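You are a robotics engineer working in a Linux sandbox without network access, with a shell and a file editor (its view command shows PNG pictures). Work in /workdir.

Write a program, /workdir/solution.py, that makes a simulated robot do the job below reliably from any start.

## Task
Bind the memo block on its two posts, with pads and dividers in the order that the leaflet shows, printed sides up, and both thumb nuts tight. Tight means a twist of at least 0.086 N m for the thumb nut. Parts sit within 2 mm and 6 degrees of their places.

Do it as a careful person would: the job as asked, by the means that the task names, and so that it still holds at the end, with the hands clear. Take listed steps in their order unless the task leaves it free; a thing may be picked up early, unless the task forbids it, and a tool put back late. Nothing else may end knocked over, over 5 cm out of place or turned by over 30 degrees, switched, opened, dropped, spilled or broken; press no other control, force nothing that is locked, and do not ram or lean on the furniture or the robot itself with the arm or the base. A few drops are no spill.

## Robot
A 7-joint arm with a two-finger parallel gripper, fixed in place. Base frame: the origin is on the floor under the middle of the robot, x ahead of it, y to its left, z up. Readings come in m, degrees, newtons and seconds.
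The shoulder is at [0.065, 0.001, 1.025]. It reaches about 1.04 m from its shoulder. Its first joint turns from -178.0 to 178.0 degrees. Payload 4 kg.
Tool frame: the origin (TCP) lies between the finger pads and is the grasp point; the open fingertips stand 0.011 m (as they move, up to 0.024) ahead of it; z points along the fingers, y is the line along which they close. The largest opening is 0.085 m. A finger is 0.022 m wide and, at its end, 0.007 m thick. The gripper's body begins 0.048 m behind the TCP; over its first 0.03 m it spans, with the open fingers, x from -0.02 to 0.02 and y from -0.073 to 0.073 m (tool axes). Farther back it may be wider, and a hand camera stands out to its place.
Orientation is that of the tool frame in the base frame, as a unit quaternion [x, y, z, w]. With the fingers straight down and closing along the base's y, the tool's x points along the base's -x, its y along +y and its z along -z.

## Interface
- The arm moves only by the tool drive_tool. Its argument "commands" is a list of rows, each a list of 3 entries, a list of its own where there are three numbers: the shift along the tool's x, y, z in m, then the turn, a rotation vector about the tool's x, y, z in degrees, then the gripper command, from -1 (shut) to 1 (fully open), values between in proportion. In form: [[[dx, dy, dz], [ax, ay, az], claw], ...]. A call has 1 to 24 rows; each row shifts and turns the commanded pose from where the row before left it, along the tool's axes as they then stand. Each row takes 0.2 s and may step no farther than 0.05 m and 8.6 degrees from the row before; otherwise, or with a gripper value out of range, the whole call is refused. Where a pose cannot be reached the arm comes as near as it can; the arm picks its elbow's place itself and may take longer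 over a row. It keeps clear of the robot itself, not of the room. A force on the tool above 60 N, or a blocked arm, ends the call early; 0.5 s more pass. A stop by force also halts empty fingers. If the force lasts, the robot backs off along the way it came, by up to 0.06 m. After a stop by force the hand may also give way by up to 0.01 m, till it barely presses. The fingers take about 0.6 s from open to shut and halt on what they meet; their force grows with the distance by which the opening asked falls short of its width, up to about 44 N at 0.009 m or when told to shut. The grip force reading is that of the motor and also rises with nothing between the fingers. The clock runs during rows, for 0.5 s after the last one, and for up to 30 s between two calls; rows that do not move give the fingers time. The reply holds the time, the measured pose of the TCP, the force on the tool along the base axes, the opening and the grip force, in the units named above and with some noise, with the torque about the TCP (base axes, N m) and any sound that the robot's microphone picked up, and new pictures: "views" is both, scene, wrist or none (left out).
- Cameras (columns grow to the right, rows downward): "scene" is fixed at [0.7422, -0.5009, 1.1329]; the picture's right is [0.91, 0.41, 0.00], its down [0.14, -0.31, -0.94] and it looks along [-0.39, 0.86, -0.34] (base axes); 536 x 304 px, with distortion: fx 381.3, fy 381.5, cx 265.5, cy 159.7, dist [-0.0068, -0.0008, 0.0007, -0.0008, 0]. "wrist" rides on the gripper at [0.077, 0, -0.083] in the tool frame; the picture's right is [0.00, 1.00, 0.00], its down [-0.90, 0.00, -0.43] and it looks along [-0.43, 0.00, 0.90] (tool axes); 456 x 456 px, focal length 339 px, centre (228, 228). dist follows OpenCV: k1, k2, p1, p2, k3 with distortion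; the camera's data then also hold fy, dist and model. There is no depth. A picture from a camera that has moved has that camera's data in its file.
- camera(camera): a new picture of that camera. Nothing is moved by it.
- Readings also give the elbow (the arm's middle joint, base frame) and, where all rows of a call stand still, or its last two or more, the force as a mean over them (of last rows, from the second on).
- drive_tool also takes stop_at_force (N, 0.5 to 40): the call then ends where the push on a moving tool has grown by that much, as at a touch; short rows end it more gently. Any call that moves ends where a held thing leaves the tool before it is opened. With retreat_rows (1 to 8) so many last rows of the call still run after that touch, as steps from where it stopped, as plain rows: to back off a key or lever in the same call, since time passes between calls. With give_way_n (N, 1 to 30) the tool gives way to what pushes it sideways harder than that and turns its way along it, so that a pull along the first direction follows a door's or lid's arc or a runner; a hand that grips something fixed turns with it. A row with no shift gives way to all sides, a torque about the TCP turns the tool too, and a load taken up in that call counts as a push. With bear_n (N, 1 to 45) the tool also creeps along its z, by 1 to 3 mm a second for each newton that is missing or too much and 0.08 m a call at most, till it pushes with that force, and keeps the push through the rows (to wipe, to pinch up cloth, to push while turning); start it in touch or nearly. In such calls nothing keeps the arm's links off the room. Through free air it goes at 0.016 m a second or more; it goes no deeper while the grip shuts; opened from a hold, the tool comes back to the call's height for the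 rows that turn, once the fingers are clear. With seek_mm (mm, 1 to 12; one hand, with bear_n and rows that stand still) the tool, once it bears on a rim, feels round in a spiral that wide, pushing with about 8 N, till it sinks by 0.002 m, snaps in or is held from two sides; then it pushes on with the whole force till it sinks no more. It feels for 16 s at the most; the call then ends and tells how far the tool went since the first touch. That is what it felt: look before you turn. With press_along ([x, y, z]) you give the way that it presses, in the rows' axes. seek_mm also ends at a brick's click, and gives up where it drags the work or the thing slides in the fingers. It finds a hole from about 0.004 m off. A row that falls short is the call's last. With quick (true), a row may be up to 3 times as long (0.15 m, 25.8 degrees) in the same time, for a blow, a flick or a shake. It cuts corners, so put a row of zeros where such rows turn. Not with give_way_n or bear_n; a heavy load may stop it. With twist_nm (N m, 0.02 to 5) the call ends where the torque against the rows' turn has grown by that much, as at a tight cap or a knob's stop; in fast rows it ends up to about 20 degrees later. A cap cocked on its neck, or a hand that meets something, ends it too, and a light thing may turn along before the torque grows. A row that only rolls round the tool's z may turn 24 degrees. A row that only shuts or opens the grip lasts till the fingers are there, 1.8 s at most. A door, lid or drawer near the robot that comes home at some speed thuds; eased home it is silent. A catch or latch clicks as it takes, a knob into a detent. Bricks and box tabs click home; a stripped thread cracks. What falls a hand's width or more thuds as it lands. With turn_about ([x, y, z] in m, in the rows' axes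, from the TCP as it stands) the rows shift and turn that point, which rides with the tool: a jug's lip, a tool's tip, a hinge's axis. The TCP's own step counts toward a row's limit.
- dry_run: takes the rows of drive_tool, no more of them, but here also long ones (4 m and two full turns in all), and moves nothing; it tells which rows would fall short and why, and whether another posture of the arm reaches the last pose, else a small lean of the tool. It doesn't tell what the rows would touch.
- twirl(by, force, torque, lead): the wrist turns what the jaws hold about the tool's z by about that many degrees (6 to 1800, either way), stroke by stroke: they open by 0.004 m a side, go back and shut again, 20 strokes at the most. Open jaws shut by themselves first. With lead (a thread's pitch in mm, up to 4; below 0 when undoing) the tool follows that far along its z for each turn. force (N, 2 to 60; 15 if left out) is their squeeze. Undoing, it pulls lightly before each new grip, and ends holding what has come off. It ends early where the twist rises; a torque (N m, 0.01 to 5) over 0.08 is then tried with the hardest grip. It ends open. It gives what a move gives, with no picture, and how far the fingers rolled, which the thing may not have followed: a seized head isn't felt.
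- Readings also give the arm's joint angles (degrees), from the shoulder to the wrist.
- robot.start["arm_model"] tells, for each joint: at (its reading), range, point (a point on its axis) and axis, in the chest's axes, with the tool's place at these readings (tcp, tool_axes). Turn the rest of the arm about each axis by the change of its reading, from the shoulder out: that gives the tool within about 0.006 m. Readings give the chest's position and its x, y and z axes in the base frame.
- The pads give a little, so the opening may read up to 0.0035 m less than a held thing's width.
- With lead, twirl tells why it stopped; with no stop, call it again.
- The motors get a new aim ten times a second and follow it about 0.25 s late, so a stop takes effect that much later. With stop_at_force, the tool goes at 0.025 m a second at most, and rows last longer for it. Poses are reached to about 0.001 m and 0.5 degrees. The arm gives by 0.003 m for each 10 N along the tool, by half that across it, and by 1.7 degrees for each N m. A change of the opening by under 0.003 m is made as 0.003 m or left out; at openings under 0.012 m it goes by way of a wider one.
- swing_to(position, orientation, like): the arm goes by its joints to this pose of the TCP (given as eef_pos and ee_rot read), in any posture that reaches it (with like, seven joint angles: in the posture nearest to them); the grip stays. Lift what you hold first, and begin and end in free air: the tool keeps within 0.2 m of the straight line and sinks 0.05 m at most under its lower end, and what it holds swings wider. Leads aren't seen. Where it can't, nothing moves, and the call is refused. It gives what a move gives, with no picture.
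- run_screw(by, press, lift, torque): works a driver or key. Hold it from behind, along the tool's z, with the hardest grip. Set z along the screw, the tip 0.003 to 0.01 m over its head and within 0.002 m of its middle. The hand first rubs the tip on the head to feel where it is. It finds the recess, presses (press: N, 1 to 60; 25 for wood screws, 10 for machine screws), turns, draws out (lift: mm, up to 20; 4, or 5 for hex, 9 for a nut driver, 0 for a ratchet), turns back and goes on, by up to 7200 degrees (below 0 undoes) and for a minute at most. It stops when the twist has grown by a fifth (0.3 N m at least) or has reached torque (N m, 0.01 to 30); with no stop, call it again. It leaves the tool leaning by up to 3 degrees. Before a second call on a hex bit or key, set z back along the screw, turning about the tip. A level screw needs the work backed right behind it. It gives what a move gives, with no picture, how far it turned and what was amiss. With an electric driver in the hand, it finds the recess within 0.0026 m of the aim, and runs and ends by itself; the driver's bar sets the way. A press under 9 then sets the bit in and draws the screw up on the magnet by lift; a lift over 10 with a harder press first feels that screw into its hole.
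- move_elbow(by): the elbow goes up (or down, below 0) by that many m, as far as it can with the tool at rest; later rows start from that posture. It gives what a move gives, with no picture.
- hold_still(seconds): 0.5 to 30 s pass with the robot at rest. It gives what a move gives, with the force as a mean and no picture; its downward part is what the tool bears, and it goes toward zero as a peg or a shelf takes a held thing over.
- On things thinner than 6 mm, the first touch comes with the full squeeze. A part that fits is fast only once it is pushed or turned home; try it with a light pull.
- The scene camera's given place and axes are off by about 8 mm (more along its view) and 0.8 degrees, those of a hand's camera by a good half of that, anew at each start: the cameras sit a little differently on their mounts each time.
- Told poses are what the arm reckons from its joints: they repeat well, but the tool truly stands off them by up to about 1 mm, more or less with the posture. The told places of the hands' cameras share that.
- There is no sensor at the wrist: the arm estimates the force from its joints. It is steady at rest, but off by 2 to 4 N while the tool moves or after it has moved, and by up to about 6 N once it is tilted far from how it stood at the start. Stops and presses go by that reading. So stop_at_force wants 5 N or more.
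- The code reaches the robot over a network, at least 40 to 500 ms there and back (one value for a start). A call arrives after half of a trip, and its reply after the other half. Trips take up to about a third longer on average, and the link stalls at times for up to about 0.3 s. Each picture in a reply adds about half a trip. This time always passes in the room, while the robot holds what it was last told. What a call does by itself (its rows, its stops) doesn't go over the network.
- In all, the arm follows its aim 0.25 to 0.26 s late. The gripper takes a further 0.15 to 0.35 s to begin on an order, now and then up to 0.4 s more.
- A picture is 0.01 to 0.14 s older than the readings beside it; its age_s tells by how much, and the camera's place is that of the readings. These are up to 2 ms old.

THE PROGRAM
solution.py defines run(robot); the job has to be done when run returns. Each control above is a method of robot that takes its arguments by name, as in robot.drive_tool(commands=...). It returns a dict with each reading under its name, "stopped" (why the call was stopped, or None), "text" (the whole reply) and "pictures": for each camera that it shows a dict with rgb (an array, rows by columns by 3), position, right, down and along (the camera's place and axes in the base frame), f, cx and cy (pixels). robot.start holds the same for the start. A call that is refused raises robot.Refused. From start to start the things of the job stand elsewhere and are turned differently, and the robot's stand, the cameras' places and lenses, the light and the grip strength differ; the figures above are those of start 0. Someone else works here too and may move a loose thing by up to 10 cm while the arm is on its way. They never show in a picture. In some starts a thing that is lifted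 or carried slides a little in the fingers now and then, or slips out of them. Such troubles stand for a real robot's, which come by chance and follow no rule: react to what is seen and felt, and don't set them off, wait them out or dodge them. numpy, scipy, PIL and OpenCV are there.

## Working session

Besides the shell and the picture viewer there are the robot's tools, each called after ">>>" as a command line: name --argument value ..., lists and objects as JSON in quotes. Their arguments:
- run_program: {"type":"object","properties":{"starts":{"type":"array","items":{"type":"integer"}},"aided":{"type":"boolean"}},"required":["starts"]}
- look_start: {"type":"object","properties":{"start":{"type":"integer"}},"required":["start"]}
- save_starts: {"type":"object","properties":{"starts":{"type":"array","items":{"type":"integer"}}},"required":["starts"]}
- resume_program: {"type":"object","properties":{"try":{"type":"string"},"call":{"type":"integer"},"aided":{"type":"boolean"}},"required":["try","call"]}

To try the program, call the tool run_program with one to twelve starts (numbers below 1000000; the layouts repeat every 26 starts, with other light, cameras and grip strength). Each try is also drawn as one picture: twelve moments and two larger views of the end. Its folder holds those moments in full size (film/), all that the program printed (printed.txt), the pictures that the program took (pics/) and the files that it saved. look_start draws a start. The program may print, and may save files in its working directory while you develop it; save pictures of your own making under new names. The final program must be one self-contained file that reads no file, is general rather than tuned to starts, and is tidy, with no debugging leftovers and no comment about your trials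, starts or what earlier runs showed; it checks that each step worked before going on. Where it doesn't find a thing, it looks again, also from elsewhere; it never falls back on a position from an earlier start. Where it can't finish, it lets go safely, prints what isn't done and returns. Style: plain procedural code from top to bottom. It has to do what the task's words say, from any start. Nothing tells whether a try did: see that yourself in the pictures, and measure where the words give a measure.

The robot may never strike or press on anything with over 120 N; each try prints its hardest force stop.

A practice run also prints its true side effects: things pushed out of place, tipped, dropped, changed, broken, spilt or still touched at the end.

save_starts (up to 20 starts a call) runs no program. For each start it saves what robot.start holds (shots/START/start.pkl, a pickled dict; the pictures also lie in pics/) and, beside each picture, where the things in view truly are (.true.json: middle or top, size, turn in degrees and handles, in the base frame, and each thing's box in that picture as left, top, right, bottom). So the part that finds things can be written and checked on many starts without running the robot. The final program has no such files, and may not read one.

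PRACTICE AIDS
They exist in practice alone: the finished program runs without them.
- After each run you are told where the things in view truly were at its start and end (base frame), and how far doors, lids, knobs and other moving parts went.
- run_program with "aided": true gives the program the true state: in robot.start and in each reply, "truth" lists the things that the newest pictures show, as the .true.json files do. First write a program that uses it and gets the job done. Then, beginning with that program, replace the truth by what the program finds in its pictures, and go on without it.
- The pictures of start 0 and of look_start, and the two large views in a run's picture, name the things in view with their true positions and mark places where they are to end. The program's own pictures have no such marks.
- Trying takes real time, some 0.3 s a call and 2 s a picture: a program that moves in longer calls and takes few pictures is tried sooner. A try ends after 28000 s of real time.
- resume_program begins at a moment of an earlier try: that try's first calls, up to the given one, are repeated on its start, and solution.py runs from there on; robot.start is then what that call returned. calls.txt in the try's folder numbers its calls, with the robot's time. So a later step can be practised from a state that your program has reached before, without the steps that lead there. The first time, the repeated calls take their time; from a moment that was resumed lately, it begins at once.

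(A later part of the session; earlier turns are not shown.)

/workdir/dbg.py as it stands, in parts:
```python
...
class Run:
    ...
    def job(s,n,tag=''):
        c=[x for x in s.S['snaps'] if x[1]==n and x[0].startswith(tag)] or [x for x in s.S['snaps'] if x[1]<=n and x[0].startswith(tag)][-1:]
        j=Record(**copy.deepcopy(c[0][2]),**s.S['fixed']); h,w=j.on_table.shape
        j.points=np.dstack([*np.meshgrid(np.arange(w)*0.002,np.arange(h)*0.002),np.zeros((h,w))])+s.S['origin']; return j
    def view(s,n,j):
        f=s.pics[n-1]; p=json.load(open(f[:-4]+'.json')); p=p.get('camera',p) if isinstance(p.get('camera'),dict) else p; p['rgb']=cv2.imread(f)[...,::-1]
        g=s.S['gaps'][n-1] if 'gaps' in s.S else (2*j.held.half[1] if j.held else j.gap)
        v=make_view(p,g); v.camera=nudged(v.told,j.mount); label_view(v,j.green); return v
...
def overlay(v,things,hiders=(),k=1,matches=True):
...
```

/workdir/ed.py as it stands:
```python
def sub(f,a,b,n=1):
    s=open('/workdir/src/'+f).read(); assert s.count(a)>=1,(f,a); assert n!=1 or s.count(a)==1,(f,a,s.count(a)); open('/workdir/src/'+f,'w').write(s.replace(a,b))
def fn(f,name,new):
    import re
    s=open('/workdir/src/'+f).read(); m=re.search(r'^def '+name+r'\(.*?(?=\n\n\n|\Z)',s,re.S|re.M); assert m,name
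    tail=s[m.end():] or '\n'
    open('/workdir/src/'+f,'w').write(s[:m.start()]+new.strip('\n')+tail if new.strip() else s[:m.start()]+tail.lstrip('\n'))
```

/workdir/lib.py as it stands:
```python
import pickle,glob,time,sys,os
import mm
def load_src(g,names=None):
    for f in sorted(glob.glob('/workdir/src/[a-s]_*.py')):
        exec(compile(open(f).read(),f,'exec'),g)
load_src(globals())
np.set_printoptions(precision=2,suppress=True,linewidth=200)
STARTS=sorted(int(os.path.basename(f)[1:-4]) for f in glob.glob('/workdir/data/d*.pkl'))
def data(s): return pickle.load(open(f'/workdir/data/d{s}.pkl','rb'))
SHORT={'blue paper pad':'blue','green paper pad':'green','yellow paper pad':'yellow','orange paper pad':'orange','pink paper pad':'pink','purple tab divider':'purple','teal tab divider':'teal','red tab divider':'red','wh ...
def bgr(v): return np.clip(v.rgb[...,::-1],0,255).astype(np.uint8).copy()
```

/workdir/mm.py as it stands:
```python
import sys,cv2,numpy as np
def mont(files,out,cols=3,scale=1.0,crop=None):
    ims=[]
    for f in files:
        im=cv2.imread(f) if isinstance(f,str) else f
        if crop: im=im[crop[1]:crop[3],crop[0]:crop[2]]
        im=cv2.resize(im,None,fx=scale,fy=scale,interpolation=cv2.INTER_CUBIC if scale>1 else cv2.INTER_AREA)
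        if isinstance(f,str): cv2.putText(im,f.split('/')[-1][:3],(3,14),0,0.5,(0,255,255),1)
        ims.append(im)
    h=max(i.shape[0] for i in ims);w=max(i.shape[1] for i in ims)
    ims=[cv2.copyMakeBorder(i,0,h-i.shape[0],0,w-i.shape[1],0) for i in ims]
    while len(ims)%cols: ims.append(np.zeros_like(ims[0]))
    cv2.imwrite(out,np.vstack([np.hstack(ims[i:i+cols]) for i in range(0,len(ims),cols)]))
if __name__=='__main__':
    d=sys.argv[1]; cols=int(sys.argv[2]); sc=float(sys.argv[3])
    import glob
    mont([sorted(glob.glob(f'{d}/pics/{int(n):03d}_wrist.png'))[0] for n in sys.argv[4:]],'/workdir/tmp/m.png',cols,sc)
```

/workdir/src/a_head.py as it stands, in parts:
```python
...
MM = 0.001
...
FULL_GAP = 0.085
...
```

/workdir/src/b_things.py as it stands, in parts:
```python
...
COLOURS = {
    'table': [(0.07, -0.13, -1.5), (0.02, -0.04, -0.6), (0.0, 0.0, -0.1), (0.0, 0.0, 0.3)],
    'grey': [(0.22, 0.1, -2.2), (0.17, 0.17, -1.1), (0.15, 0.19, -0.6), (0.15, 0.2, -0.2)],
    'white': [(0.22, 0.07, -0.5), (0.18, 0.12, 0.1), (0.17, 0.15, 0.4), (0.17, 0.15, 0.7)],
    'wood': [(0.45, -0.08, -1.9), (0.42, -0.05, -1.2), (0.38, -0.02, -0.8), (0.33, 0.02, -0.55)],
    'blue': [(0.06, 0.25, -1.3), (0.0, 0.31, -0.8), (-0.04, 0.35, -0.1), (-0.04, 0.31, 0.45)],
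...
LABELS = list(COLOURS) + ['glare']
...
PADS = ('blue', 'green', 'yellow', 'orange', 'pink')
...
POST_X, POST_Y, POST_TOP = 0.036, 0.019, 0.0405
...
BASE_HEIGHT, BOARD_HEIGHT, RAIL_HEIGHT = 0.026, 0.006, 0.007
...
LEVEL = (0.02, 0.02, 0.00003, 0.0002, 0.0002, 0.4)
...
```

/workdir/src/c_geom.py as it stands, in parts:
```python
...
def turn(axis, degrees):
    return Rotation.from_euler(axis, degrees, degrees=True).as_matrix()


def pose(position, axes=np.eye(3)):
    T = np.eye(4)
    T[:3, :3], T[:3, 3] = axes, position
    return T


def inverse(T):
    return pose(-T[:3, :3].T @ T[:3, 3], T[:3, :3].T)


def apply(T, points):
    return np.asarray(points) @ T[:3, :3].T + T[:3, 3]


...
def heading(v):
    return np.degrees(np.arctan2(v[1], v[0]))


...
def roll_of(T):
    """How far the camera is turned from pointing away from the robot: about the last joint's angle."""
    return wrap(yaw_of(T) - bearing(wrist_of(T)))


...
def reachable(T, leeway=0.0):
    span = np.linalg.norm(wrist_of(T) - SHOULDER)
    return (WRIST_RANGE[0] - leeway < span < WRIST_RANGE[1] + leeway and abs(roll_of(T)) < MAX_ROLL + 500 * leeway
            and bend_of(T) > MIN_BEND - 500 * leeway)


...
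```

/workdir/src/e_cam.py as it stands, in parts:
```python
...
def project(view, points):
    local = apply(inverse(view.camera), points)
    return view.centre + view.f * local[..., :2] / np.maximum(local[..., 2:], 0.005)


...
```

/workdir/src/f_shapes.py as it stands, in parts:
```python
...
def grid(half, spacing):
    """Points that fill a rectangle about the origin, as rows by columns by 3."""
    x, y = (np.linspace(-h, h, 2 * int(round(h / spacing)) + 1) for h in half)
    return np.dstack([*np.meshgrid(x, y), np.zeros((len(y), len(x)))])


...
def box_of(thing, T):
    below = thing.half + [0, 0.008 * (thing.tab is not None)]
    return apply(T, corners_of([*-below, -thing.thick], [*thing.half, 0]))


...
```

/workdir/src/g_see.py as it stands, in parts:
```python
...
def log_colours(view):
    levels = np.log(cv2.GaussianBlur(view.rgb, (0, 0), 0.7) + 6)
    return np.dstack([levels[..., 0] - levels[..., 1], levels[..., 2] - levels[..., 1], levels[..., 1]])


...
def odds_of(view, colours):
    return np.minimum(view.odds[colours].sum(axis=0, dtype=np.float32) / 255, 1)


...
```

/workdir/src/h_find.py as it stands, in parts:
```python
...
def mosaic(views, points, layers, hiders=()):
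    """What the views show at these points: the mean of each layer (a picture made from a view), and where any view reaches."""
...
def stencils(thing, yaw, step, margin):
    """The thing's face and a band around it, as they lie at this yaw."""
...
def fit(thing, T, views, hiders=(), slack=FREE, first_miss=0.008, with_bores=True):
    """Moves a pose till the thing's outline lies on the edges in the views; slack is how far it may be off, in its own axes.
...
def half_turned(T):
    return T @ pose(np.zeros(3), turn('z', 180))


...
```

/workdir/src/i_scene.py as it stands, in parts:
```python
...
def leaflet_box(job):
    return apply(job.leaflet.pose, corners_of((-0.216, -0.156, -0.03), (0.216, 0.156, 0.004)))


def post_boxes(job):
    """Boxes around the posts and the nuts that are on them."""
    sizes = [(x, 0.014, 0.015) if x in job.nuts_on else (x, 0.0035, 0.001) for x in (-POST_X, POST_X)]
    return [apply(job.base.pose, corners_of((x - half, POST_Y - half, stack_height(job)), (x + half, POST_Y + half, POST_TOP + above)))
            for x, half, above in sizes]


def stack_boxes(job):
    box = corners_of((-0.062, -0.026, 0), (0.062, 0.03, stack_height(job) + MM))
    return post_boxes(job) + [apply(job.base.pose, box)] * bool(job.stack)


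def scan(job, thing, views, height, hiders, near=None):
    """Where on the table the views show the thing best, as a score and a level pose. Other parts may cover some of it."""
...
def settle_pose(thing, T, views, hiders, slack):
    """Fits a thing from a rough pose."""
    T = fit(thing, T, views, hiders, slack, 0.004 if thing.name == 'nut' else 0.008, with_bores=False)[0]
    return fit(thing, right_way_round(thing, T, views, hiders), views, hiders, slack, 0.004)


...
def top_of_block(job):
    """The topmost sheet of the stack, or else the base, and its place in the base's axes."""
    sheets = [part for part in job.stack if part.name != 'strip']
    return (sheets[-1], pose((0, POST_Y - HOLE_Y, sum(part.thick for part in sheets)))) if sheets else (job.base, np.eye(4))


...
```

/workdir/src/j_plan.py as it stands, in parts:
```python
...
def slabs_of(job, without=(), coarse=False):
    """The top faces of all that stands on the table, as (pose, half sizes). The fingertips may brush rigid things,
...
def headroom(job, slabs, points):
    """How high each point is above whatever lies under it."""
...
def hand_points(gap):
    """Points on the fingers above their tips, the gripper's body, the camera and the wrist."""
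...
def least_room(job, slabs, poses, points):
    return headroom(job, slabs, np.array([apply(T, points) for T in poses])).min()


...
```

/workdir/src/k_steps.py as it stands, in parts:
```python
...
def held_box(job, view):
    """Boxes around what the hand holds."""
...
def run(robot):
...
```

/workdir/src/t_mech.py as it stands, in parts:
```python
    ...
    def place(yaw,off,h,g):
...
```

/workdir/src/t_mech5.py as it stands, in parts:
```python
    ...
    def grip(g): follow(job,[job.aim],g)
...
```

```bash
cd /workdir; sed -n '/v40 /,/v55 /p' runs/023_start123/log.txt | cut -c1-190 | head -40; python3 - <<'P'
from dbg import *
from mm import mont
R=Run('023_start123')
ims=[]
for n in (42,51,52,54):
    j=R.job(n); v=R.view(n,j); top,place=top_of_block(j)
    ims.append(overlay(v,[(top,j.base.pose@place)],held_box(j,v)))
mont(ims,'tmp/m.png',2,1.3)
P
```

```text
  319 v40    refit_held  -> 0.00m (-5.4 0.0 19.8 y179.9 t14.3) gap52.1 F16 sh0.66 0.65
  319 v40   hover_over_posts -> (412.4 364.2 837.1 y104.6 t14.3) 
  328 v40   ease_down (412.4 364.2 837.1 y104.6 t14.3) -> 10.11m of 10.5 miss [0.17 0.06 0.13 0.05] F[0.9, -2.5, 1.8]
  329 v41   refit_held  -> 0.00m (-5.4 0.0 19.8 y179.9 t14.3) gap52.1 F17 sh0.67 0.67
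  336 v42   is_seated green -> [True True] flat0.54 free0.54 off0.6 shows0.51 tilt1.7 dz1.8 base (410.6 363.4 766.0 y-74.9 t0.0)
  336 v42  thread_on -> True 
  336 v42  pick_up teal True
  340 v43   lying_on teal -> [orange] 
  340 v43   pick_up orange False 1
  343 v44    best_grasp orange -> plan(spin180 lean14 shift0 depth5.5 cost0.7 roll-2 INDIRECT) (207.4 667.9 756.9 y-105.5 t10.8) sh0.99
  347 v45    best_grasp orange -> plan(spin180 lean14 shift0 depth5.5 cost0.7 roll-2 INDIRECT) (207.5 667.8 756.5 y-105.5 t10.4) sh0.96
  354 v45    feel  -> -0.02m  z773.1
  359 v46    refit_held  -> 1.31m (-5.0 0.1 16.4 y-179.8 t14.5) gap52.1 F18 sh0.29 0.92
  359 v46   pick_up -> True gap52.1 F18
  359 v46   set_down
  359 v46    parking_pose orange -> (279.8 450.5 761.2 y45.2 t14.5) 
  363 v47    refit_held  -> 0.00m (-5.0 0.1 16.4 y-179.8 t14.5) gap52.1 F17 sh0.92 0.94
  365 v47    feel  -> -0.34m  z764.9
  367 v47   set_down -> None 
  367 v47  pick_up -> False gap62.1 F0
  367 v47  pick_up teal True
  370 v48   best_grasp teal -> plan(spin180 lean14 shift-12 depth5.5 cost1.3 roll64 direct) (249.0 575.6 755.0 y-49.1 t0.0) sh1.00
  375 v49   best_grasp teal -> plan(spin180 lean14 shift-12 depth5.5 cost1.3 roll64 direct) (249.0 575.6 755.0 y-49.1 t0.0) sh0.96
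  380 v49   feel  -> 0.31m  z772.5
  385 v50   refit_held  -> 0.79m (-17.3 -0.0 14.2 y-179.9 t13.7) gap52.1 F17 sh0.63 0.84
  385 v50  pick_up -> True gap52.1 F17
  385 v50  thread_on
  385 v50   hover_over_posts
  390 v51    refit_held  -> 0.00m (-17.3 -0.0 14.2 y-179.9 t13.7) gap52.1 F18 sh0.83 0.83
  390 v51    refit_base  -> False (410.6 363.4 766.0 y-74.9 t0.0)
  390 v51    find_base [] -> False (410.6 363.4 766.0 y-74.9 t0.0)
  390 v51    look_for_base
  394 v52     find_base [] -> False (410.6 363.4 766.0 y-74.9 t0.0)
  398 v53     find_base [] -> False (410.6 363.4 766.0 y-74.9 t0.0)
  401 v54     find_base [] -> True (410.1 363.7 766.0 y-75.1 t0.0)
  401 v54    look_for_base -> True 
  406 v55    refit_held  -> 0.00m (-17.3 -0.0 14.2 y-179.9 t13.7) gap52.1 F18 sh0.84 0.84
```

View /workdir/tmp/m.png

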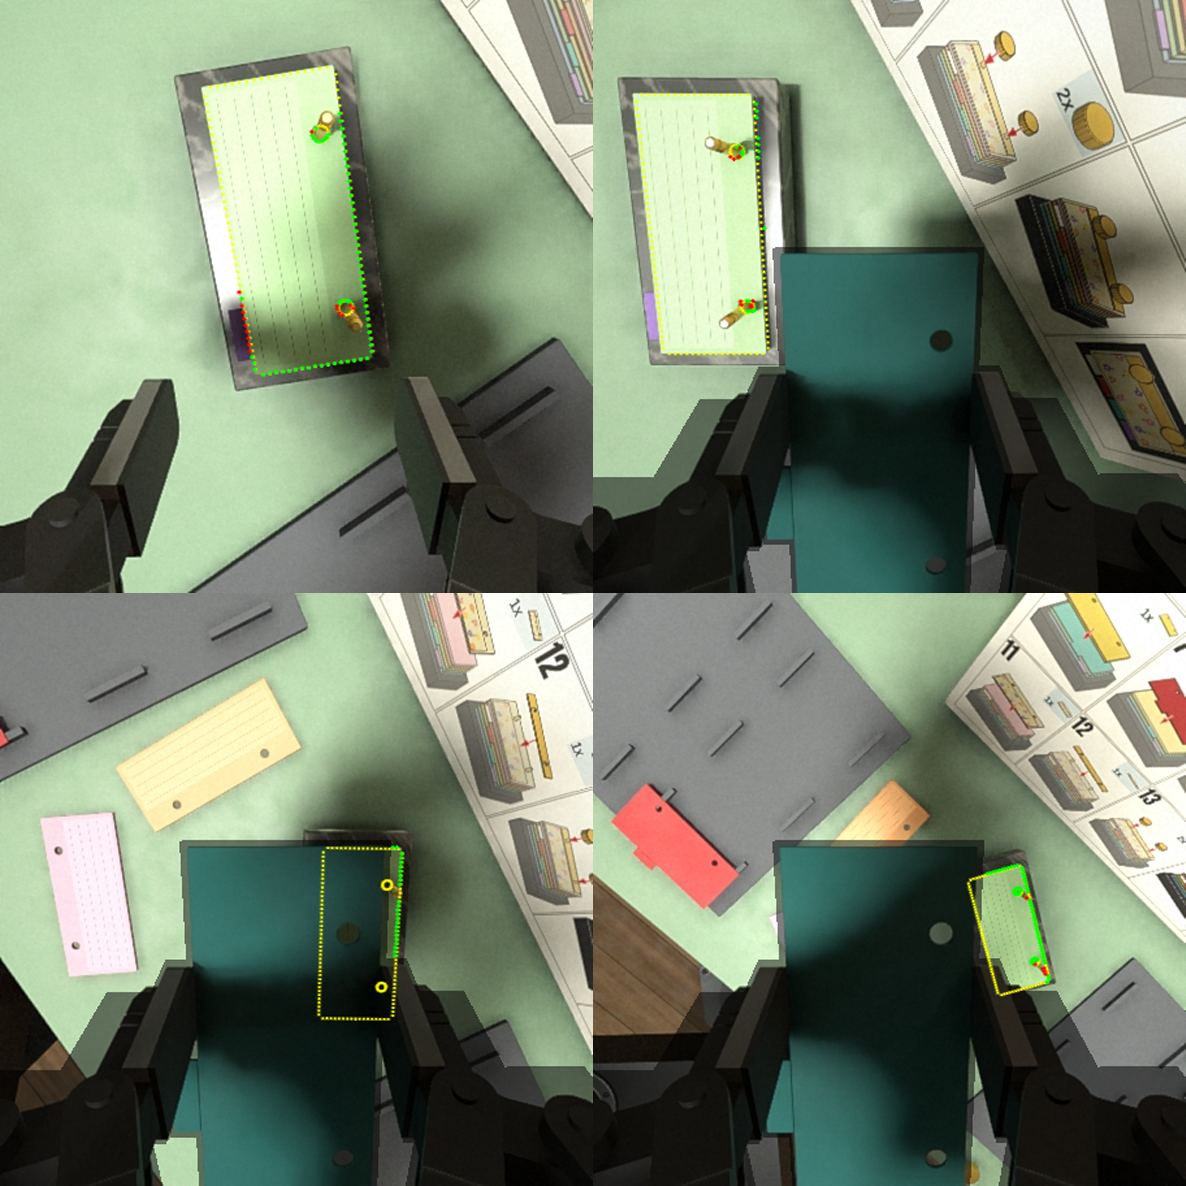

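```bash
cd /workdir; python3 - <<'P'
from dbg import *
R=Run('023_start123')
for n in (42,51,54):
    j=R.job(n); v=R.view(n,j); top,place=top_of_block(j)
    pts=apply(j.base.pose@place,np.array([[(x,-0.01,0) for x in np.linspace(-0.055,0.055,6)]]))
    px=project(v,pts); print(n,j.green, 'max',cv2.blur(v.rgb,(5,5)).max(axis=(0,1)))
    lc=log_colours(v)-j.green
    for p in px[0].astype(int):
        o=v.odds[:,p[1],p[0]]; print(v.rgb[p[1],p[0]],lc[p[1],p[0]].round(2),LABELS[o.argmax()],o.max(),o[LABELS.index('green')])
P
```

```text
42 [-0.15 -0.22  5.18] max [254.92 255.   254.88]
[241. 255. 215.] [0.1  0.06 0.39] cream 152 0
[245. 255. 223.] [0.12 0.08 0.39] cream 135 0
[240. 255. 214.] [0.09 0.05 0.39] cream 121 1
[219. 254. 191.] [ 0.01 -0.06  0.39] table 164 81
[168. 205. 142.] [-0.03 -0.13  0.17] green 250 250
[ 86. 101.  62.] [ 0.01 -0.23 -0.5 ] green 250 250
51 [-0.15 -0.22  5.18] max [253.84 254.92 254.88]
[231. 252. 206.] [0.07 0.03 0.37] table 189 2
[231. 251. 207.] [0.07 0.04 0.37] table 178 2
[232. 250. 212.] [0.08 0.05 0.37] table 132 1
[232. 249. 211.] [0.08 0.06 0.37] table 100 1
[231. 249. 211.] [0.08 0.06 0.37] table 120 1
[236. 255. 214.] [0.07 0.04 0.38] table 155 1
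54 [-0.15 -0.22  5.18] max [255. 255. 255.]
[163. 197. 134.] [-0.03 -0.15  0.13] green 252 252
[171. 207. 142.] [-0.03 -0.14  0.19] green 250 250
[170. 205. 143.] [-0.03 -0.13  0.17] green 250 250
[163. 199. 137.] [-0.03 -0.14  0.15] green 251 251
[168. 201. 138.] [-0.02 -0.14  0.16] green 251 251
[37. 47. 21.] [-0.01 -0.25 -0.95] green 246 246
```

```bash
cd /workdir; grep -n "orange" runs/023_start118/log.txt | cut -c1-200 | head -70
```

```text
125:  558 v56  pick_up orange True
126:  563 v57   best_grasp orange -> plan(skew28/-12 spin180 lean54 shift-33 depth2.8 cost12.6 roll-72 INDIRECT) (309.5 773.2 749.7 y165.7 t16.3) sh0.99
127:  571 v58   best_grasp orange -> plan(skew28/-12 spin180 lean54 shift-33 depth2.2 cost13.2 roll-73 INDIRECT) (309.5 773.3 749.8 y165.8 t15.0) sh0.99
132:  589 v59   parking_pose orange -> None 
135:  596 v59  pick_up orange True
136:  600 v60   best_grasp orange -> plan(skew20/-8 spin180 lean54 shift0 depth4.2 cost9.3 roll-67 INDIRECT) (311.7 765.6 751.5 y178.6 t16.9) sh0.97
137:  606 v61   best_grasp orange -> plan(skew20/-8 spin180 lean54 shift0 depth4.4 cost9.3 roll-67 INDIRECT) (311.9 765.8 751.7 y178.6 t17.0) sh0.99
142:  626 v62   parking_pose orange -> None 
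145:  633 v62  pick_up orange True
146:  637 v63   best_grasp orange -> plan(skew20/-8 spin180 lean38 shift0 depth4.6 cost8.4 roll-52 INDIRECT) (312.9 765.8 751.9 y-171.1 t17.1) sh0.99
147:  642 v64   best_grasp orange -> plan(skew12/-12 spin180 lean38 shift7 depth4.0 cost8.3 roll-63 INDIRECT) (313.0 765.8 752.0 y-171.1 t16.8) sh0.95
152:  664 v65   parking_pose orange -> None 
155:  671 v65  pick_up orange True
156:  674 v66   best_grasp orange -> plan(skew0/-12 spin180 lean54 shift0 depth4.1 cost7.9 roll-72 INDIRECT) (314.3 767.4 751.8 y-164.8 t17.7) sh0.99
157:  680 v67   best_grasp orange -> plan(skew0/-12 spin180 lean54 shift0 depth4.2 cost7.9 roll-72 INDIRECT) (314.4 767.5 751.9 y-164.8 t17.7) sh0.98
162:  697 v68   parking_pose orange -> None 
165:  704 v68  pick_up orange True
166:  709 v69   best_grasp orange -> plan(skew12/-12 spin180 lean38 shift0 depth4.0 cost8.1 roll-55 INDIRECT) (314.8 768.6 751.6 y-164.8 t17.8) sh0.99
167:  714 v70   best_grasp orange -> plan(skew12/-12 spin180 lean38 shift0 depth3.7 cost8.4 roll-55 INDIRECT) (314.9 768.9 751.3 y-164.8 t17.7) sh0.99
172:  735 v71   parking_pose orange -> None 
175:  742 v71  pick_up orange True
176:  746 v72   best_grasp orange -> plan(skew0/-12 spin180 lean46 shift0 depth3.2 cost8.3 roll-64 INDIRECT) (314.0 769.4 751.3 y-159.2 t18.6) sh0.98
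177:  753 v73   best_grasp orange -> plan(skew0/-12 spin180 lean46 shift0 depth3.4 cost8.1 roll-64 INDIRECT) (314.0 769.5 751.7 y-159.1 t18.8) sh0.98
182:  770 v74   parking_pose orange -> None 
185:  777 v74  pick_up orange True
186:  781 v75   best_grasp orange -> plan(skew0/-12 spin180 lean46 shift0 depth2.9 cost8.6 roll-64 INDIRECT) (312.9 770.1 751.2 y-159.2 t18.8) sh0.99
187:  788 v76   best_grasp orange -> plan(skew0/-12 spin180 lean46 shift0 depth3.0 cost8.5 roll-64 INDIRECT) (313.0 770.2 751.4 y-159.1 t18.9) sh0.98
192:  802 v77   parking_pose orange -> None 
195:  811 v77  pick_up orange True
196:  815 v78   best_grasp orange -> plan(skew0/-12 spin180 lean46 shift0 depth2.7 cost8.9 roll-64 INDIRECT) (312.9 771.0 750.9 y-159.2 t18.7) sh0.97
197:  820 v79   best_grasp orange -> plan(skew0/-12 spin180 lean46 shift0 depth2.9 cost8.6 roll-64 INDIRECT) (313.0 771.1 751.3 y-159.2 t18.9) sh0.97
202:  835 v80   parking_pose orange -> None 
205:  842 v80  pick_up orange True
206:  846 v81   best_grasp orange -> plan(skew0/-12 spin180 lean46 shift0 depth2.6 cost8.9 roll-65 INDIRECT) (312.6 772.2 750.6 y-159.3 t18.2) sh0.99
207:  852 v82   best_grasp orange -> plan(skew0/-16 spin180 lean38 shift-16 depth3.4 cost8.6 roll-62 INDIRECT) (312.6 772.2 750.9 y-159.3 t18.2) sh0.98
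212:  874 v83   parking_pose orange -> None 
215:  884 v83  pick_up orange True
216:  890 v84   best_grasp orange -> plan(skew0/-12 spin180 lean46 shift0 depth2.7 cost8.8 roll-64 INDIRECT) (312.2 772.6 750.5 y-158.6 t17.9) sh0.97
217:  895 v85   best_grasp orange -> plan(skew0/-16 spin180 lean38 shift-16 depth3.5 cost8.5 roll-62 INDIRECT) (312.2 772.6 750.8 y-158.6 t17.8) sh0.96
222:  915 v86   parking_pose orange -> None 
225:  922 v86  pick_up orange True
226:  927 v87   best_grasp orange -> plan(skew0/-16 spin180 lean38 shift-16 depth3.2 cost8.8 roll-61 INDIRECT) (311.8 773.4 750.4 y-158.0 t17.6) sh0.99
227:  932 v88   best_grasp orange -> plan(skew0/-16 spin180 lean38 shift-16 depth3.5 cost8.5 roll-61 INDIRECT) (312.1 773.4 750.8 y-158.0 t17.6) sh0.99
232:  944 v89   parking_pose orange -> None 
235:  951 v89  pick_up orange True
236:  955 v90   best_grasp orange -> plan(skew0/-16 spin180 lean38 shift-16 depth3.3 cost8.7 roll-61 INDIRECT) (311.3 773.9 750.5 y-157.7 t17.5) sh0.97
237:  960 v91   best_grasp orange -> plan(skew0/-16 spin180 lean38 shift-16 depth3.5 cost8.5 roll-61 INDIRECT) (311.6 773.9 750.7 y-157.7 t17.4) sh0.99
242:  972 v92   parking_pose orange -> None 
245:  979 v92  pick_up orange True
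246:  983 v93   best_grasp orange -> plan(skew0/-16 spin180 lean38 shift-16 depth3.4 cost8.6 roll-60 INDIRECT) (311.4 774.1 750.4 y-157.4 t17.2) sh0.99
247:  988 v94   best_grasp orange -> plan(spin180 lean54 shift48 depth2.5 cost10.0 roll-63 INDIRECT) (311.6 774.1 750.5 y-157.4 t17.0) sh0.98
253: 1013 v94  pick_up orange True
254: 1013 v94   look_for orange
256: 1022 v96   best_grasp orange -> plan(skew0/-16 spin180 lean38 shift-16 depth3.3 cost8.7 roll-61 INDIRECT) (310.5 773.3 750.4 y-157.7 t17.5) sh0.99
257: 1028 v97   best_grasp orange -> plan(spin180 lean54 shift48 depth2.6 cost11.9 roll-64 INDIRECT) (310.8 773.2 750.7 y-157.6 t17.1) sh0.99
262: 1042 v98   parking_pose orange -> (505.7 274.9 763.6 y89.6 t53.3) 
```

```bash
cd /workdir; python3 - <<'P'
from dbg import *
from mm import mont
R=Run('023_start118')
j=R.job(65,'set_down'); thing=j.held
print('grip',j.grip[:3,3], 'loose',[(t.name,None if t.pose is None else t.pose[:3,3].round(2).tolist()) for t in j.loose])
points = j.points[::2, ::2]
ground = -headroom(j, slabs_of(j), points) + MM
im=cv2.applyColorMap(np.clip((ground-0.735)/0.03*255,0,255).astype(np.uint8),cv2.COLORMAP_JET); im[j.on_table[::2,::2]==0]//=3
levels = [j.table_z] + [b.pose[2, 3] for b in j.boards]
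needs = Record(name='space', half=np.maximum(thing.half + (0.008, 0.016), 0.03))
slabs, hand = slabs_of(j), hand_points(FULL_GAP)
from collections import Counter
C=Counter()
for yaw in range(0,180,15):
    face = stencils(needs, yaw, 0.004, 0.009)[0]
    for level in levels:
        flat = (abs(ground - level) < 0.2 * MM) & (j.on_table[::2, ::2] > 0)
        fits = (cv2.filter2D(flat.astype(np.float32), -1, face, borderType=cv2.BORDER_CONSTANT) > 0.9995)
        im[fits]=255
        for at in np.argwhere(fits[::2,::2])*2:
            for way in (yaw,yaw+180):
                T=pose((*points[tuple(at)][:2], level + thing.thick), turn('z', way)) @ inverse(j.grip)
                C[(reachable(T,-0.01), abs(roll_of(T))<140, least_room(j,slabs,[T],hand)>0.004)]+=1
print(C)
v=R.view(57,j)
mont([cv2.resize(im[::-1],None,fx=2,fy=2,interpolation=cv2.INTER_NEAREST),bgr(v)],'tmp/m.png',2,1)
P
```

```text
grip [0.01 0.   0.02] loose [('white', [0.87, 0.18, 0.76]), ('cover', [0.75, 0.03, 0.76]), ('pink', [0.43, 0.34, 0.75]), ('strip', [0.74, 0.05, 0.76]), ('nut', [0.38, 0.39, 0.75]), ('nut', [0.62, 0.07, 0.75])]
Counter({(np.False_, np.True_, np.False_): 7644, (np.False_, np.False_, np.False_): 3014, (np.True_, np.True_, np.False_): 1315, (np.True_, np.False_, np.False_): 111})
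```

View /workdir/tmp/m.png

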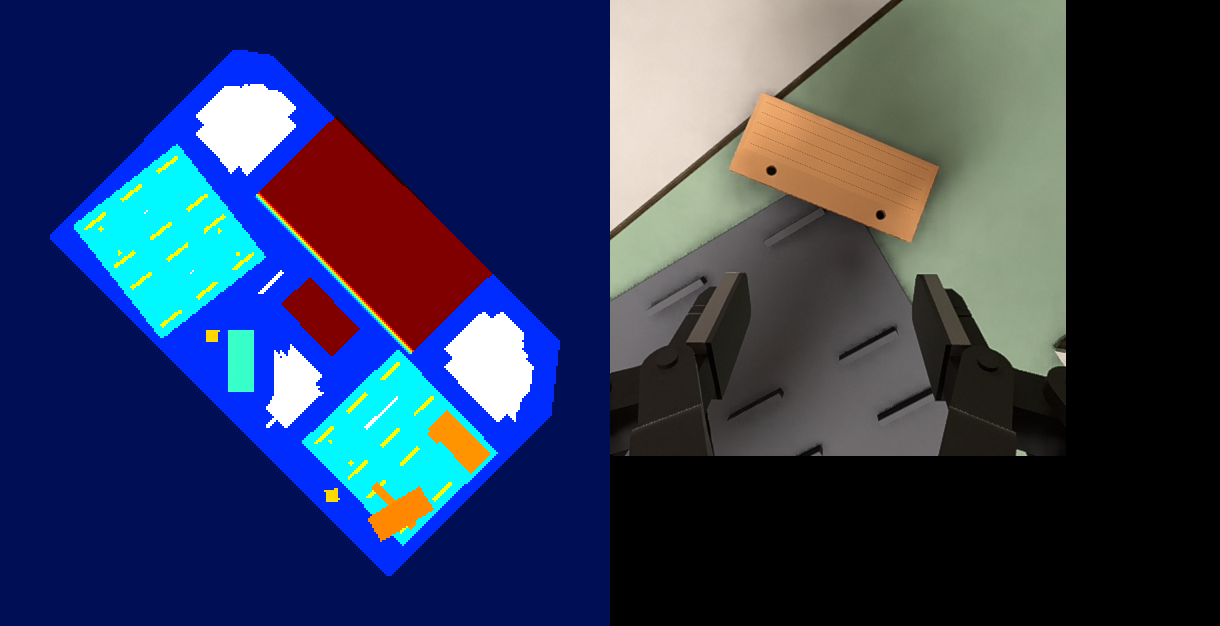

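```bash
cd /workdir; cp -r src tmp/src_v23; python3 - <<'P'
from ed import *
# A washed-out colours
fn('g_see.py','label_view','''
def label_view(view, table):
    """Gives each pixel its odds of showing each colour. Where the picture is overexposed, a colour may be washed out."""
    red, blue, level = np.moveaxis(log_colours(view) - table.astype(np.float32), 2, 0)
    spread, (white_red, white_blue, _) = 0.036 + 0.02 * np.clip(-level, 0, 2), COLOURS['white'][2]
    over = np.sort(view.rgb - np.maximum(cv2.blur(view.rgb, (5, 5)).max(axis=(0, 1)), 225), axis=2)
    clipped, odds = np.clip((over[..., 2] + 16) / 8, 0, 1), []
    for name, shades in COLOURS.items():
        reds, blues, levels = np.array(shades).T
        own_red, own_blue = np.interp(level, levels, reds) - white_red, np.interp(level, levels, blues) - white_blue
        strength = ((red - white_red) * own_red + (blue - white_blue) * own_blue) / (own_red ** 2 + own_blue ** 2 + 1e-6)
        strength = np.clip(strength, 1 - 0.65 * clipped * (name in PADS), 1)
        off = np.hypot(red - white_red - strength * own_red, blue - white_blue - strength * own_blue)
        off = off / spread / (1 + 1.2 * np.hypot(reds[2] - 0.1, blues[2] - 0.05) * (name not in ('green', 'blue')))
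        beyond = (level - np.clip(level, levels[0], levels[-1])) / 0.12
        odds.append(((1 + (off ** 2 + beyond ** 2) / 6) ** -4).astype(np.float32))
    odds = np.array(odds) / (np.sum(odds, axis=0) + 0.004)
    glare = np.clip((over[..., 1] + 12) / 8, 0, 1) * np.clip((view.rgb.min(axis=2) - 180) / 30, 0, 1)
    view.odds = np.round(np.concatenate([odds, glare[None]]) * 255).astype(np.uint8)
''')
P
python3 - <<'P'
from dbg import *
import lib
R=Run('023_start123')
for n in (42,51,54):
    j=R.job(n); v=R.view(n,j); top,place=top_of_block(j)
    pts=apply(j.base.pose@place,np.array([[(x,-0.01,0) for x in np.linspace(-0.055,0.055,6)]]))
    px=project(v,pts)
    for p in px[0].astype(int)[:4]:
        o=v.odds[:,p[1],p[0]]; print(v.rgb[p[1],p[0]],LABELS[o.argmax()],o.max(),o[LABELS.index('green')])
    print(fit(top,j.base.pose@place,[v],[*held_box(j,v),*post_boxes(j)],LEVEL,0.004,False)[1], fit(j.base,j.base.pose,[v],[*held_box(j,v),*stack_boxes(j)],LEVEL,0.004,False)[1])
P
cat lib.py | head -40; ls data | head -50; ls runs | tail -20
```

```text
[241. 255. 215.] green 160 160
[245. 255. 223.] green 121 121
[240. 255. 214.] green 173 173
[219. 254. 191.] green 200 200
1.0 0.9230769230769231
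[231. 252. 206.] green 184 184
[231. 251. 207.] green 185 185
[232. 250. 212.] green 185 185
[232. 249. 211.] green 183 183
0.6578947368421053 0.75
[163. 197. 134.] green 252 252
[171. 207. 142.] green 250 250
[170. 205. 143.] green 250 250
[163. 199. 137.] green 251 251
1.0 0.0
import pickle,glob,time,sys,os
import mm
def load_src(g,names=None):
    for f in sorted(glob.glob('/workdir/src/[a-s]_*.py')):
        exec(compile(open(f).read(),f,'exec'),g)
load_src(globals())
np.set_printoptions(precision=2,suppress=True,linewidth=200)
STARTS=sorted(int(os.path.basename(f)[1:-4]) for f in glob.glob('/workdir/data/d*.pkl'))
def data(s): return pickle.load(open(f'/workdir/data/d{s}.pkl','rb'))
SHORT={'blue paper pad':'blue','green paper pad':'green','yellow paper pad':'yellow','orange paper pad':'orange','pink paper pad':'pink','purple tab divider':'purple','teal tab divider':'teal','red tab divider':'red','white tab divider':'white','floral memo cover':'cover','brass binding strip':'strip','thumb nut':'nut','memo block base':'base'}
def bgr(v): return np.clip(v.rgb[...,::-1],0,255).astype(np.uint8).copy()
d104.pkl
d105.pkl
d107.pkl
d109.pkl
d112.pkl
d113.pkl
d116.pkl
d118.pkl
d122.pkl
d123.pkl
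d129.pkl
mech12.pkl
mech12b.pkl
mech12c.pkl
021_start107
021_start108
021_start109
022_start105
022_start109
022_start112
022_start113
022_start116
022_start118
022_start123
022_start129
023_start105
023_start108
023_start109
023_start112
023_start113
023_start116
023_start118
023_start123
023_start129
```

```bash
cd /workdir; python3 - <<'P'
from ed import *
# B, E base
fn('i_scene.py','find_base','''
def find_base(job, views, hiders=(), near=None):
    """Looks for the base in the views: by the topmost sheet on it, or else by its own outline and its posts."""
    hiders, (top, place) = [leaflet_box(job), *hiders], top_of_block(job)
    hiders += [box_of(board, board.pose) for board in job.boards if top is job.base]
    score, T = scan(job, top, views, job.table_z + BASE_HEIGHT + place[2, 3], hiders, near)
    if score < 0.3:
        return False
    T, share = settle_pose(top, T, views, hiders, LEVEL)
    posts = np.array([[(x, POST_Y, z) for z in np.linspace(0.015, POST_TOP, 12)] for x in (-POST_X, POST_X)])
    brass = [lambda view: odds_of(view, [LABELS.index(c) for c in ('brass', 'yellow', 'orange')])]
    if not job.stack:
        T = max((T, half_turned(T)), key=lambda way: mosaic(views, apply(way, posts), brass, hiders)[0].mean())
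    job.base.pose = T @ inverse(place) if share > 0.4 else job.base.pose
    return share > 0.4
''')
P
python3 - <<'P'
from dbg import *
from mm import mont
R=Run('023_start113')
print([ (s[0],s[1]) for s in R.S['snaps']][:20])
import subprocess; print(subprocess.run('head -30 runs/023_start113/log.txt | cut -c1-170',shell=True,capture_output=True,text=True).stdout)
mont([R.pics[i] for i in (2,6,7,8)],'tmp/m.png',4,0.7)
P
```

```text
[('take_stock ', 0), ('swing (511.3 54.7 1106.7 y6.9 t40.0)', 0), ('swing (344.2 303.9 1115.4 y46.9 t20.0)', 6), ('take_stock ', 9), ('swing (511.3 54.7 1106.7 y6.9 t40.0)', 9), ('swing (344.2 303.9 1115.4 y46.9 t20.0)', 15), ('take_stock ', 18), ('swing (511.3 54.7 1106.7 y6.9 t40.0)', 18), ('swing (344.2 303.9 1115.4 y46.9 t20.0)', 24)]
    0 v0   take_stock
    1 v0    swing (511.3 54.7 1106.7 y6.9 t40.0)
   10 v0    swing -> None 
   23 v5    ODD [46.3, -9.2, -0.3, 136.4, 0.7, -11.2, -0.8] bend -11 roll -0
   23 v6    swing (344.2 303.9 1115.4 y46.9 t20.0)
   28 v6    swing -> None 
   28 v6    find_base [   ] -> True (456.7 413.7 766.0 y7.7 t0.0)
   46 v9    find_base [] -> True (298.2 538.4 766.0 y131.2 t0.0)
   46 v9    find_base [] -> True (458.4 415.3 766.0 y7.9 t0.0)
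   46 v9    find_base [] -> True (460.1 415.9 766.0 y7.9 t0.0)
   46 v9    calibrate_at_base [   ] -> False mount [ 2.73  1.28 10.73] [-0.23 -0.29  0.13] table 740.0 base (460.1 415.9 766.0 y7.9 t0.0)
   46 v9   take_stock -> False 
   46 v9   take_stock
   49 v9    swing (511.3 54.7 1106.7 y6.9 t40.0)
   55 v9    swing -> None 
   68 v14   ODD [47.4, -9.3, 1.0, 136.3, 2.9, -10.8, -2.3] bend -11 roll 1
   69 v15   swing (344.2 303.9 1115.4 y46.9 t20.0)
   74 v15   swing -> None 
   74 v15   find_base [   ] -> True (460.0 415.4 766.0 y7.8 t0.0)
   92 v18   find_base [] -> True (299.4 536.8 766.0 y131.2 t0.0)
   92 v18   find_base [] -> True (459.5 415.9 766.0 y7.6 t0.0)
   92 v18   find_base [] -> True (459.0 416.8 766.0 y8.0 t0.0)
   92 v18   calibrate_at_base [   ] -> False mount [ 2.58  2.32 10.42] [ 0.36 -0.17  0.27] table 740.0 base (459.0 416.8 766.0 y8.0 t0.0)
   92 v18  take_stock -> False 
   92 v18  take_stock
   94 v18   swing (511.3 54.7 1106.7 y6.9 t40.0)
  100 v18   swing -> None 
  113 v23   ODD [47.1, -9.3, 0.3, 136.4, 0.5, -11.2, -0.1] bend -11 roll 0
  114 v24   swing (344.2 303.9 1115.4 y46.9 t20.0)
  119 v24   swing -> None 
```

View /workdir/tmp/m.png

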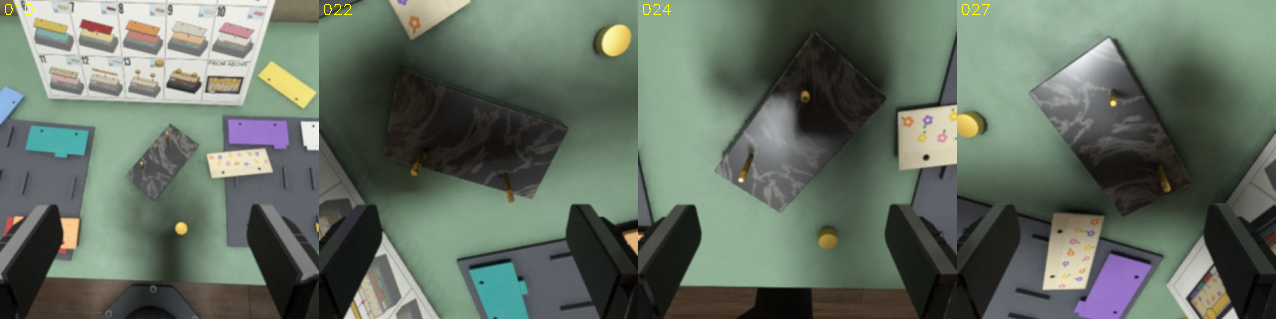

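```bash
cd /workdir; python3 - <<'P'
from dbg import *
R=Run('023_start113')
j=R.job(9,'take_stock')
for n in (7,8,9):
    v=R.view(n,j); hid=[leaflet_box(j)]+[box_of(b,b.pose) for b in j.boards]
    print(scan(j,j.base,[v],0.766,hid)[0], find_base(j,[v]), j.base.pose[:3,3], heading(j.base.pose[:3,0]))
    px=project(v,apply(j.base.pose,grid((0.05,0.02),0.02))).reshape(-1,2).astype(int)
    print((log_colours(v)-j.green)[px[:,1],px[:,0]][::4], [LABELS[k] for k in v.odds[:,px[:,1],px[:,0]].argmax(0)][::4], v.odds[:,px[:,1],px[:,0]].max(0)[::4])
P
```

```text
0.543816864490509 True [0.46 0.42 0.77] 7.769364780796288
[[ 0.2   0.09 -1.13]
 [ 0.29  0.01 -1.57]
 [ 0.34  0.09 -1.96]
 [ 0.24  0.05 -1.56]] ['grey', 'wood', 'grey', 'grey'] [227 134 181 211]
0.7537514567375183 True [0.46 0.42 0.77] 7.853564944635203
[[ 0.17  0.12 -0.25]
 [ 0.28  0.04 -1.48]
 [ 0.26  0.05 -2.  ]
 [ 0.16  0.16 -0.01]] ['white', 'grey', 'grey', 'white'] [175 149 228 157]
0.6927721500396729 True [0.46 0.42 0.77] 7.9161091815497455
[[ 0.18  0.15 -0.11]
 [ 0.23  0.08 -1.21]
 [ 0.26  0.06 -1.92]
 [ 0.2   0.12 -0.83]] ['white', 'grey', 'grey', 'grey'] [160 210 226 223]
```

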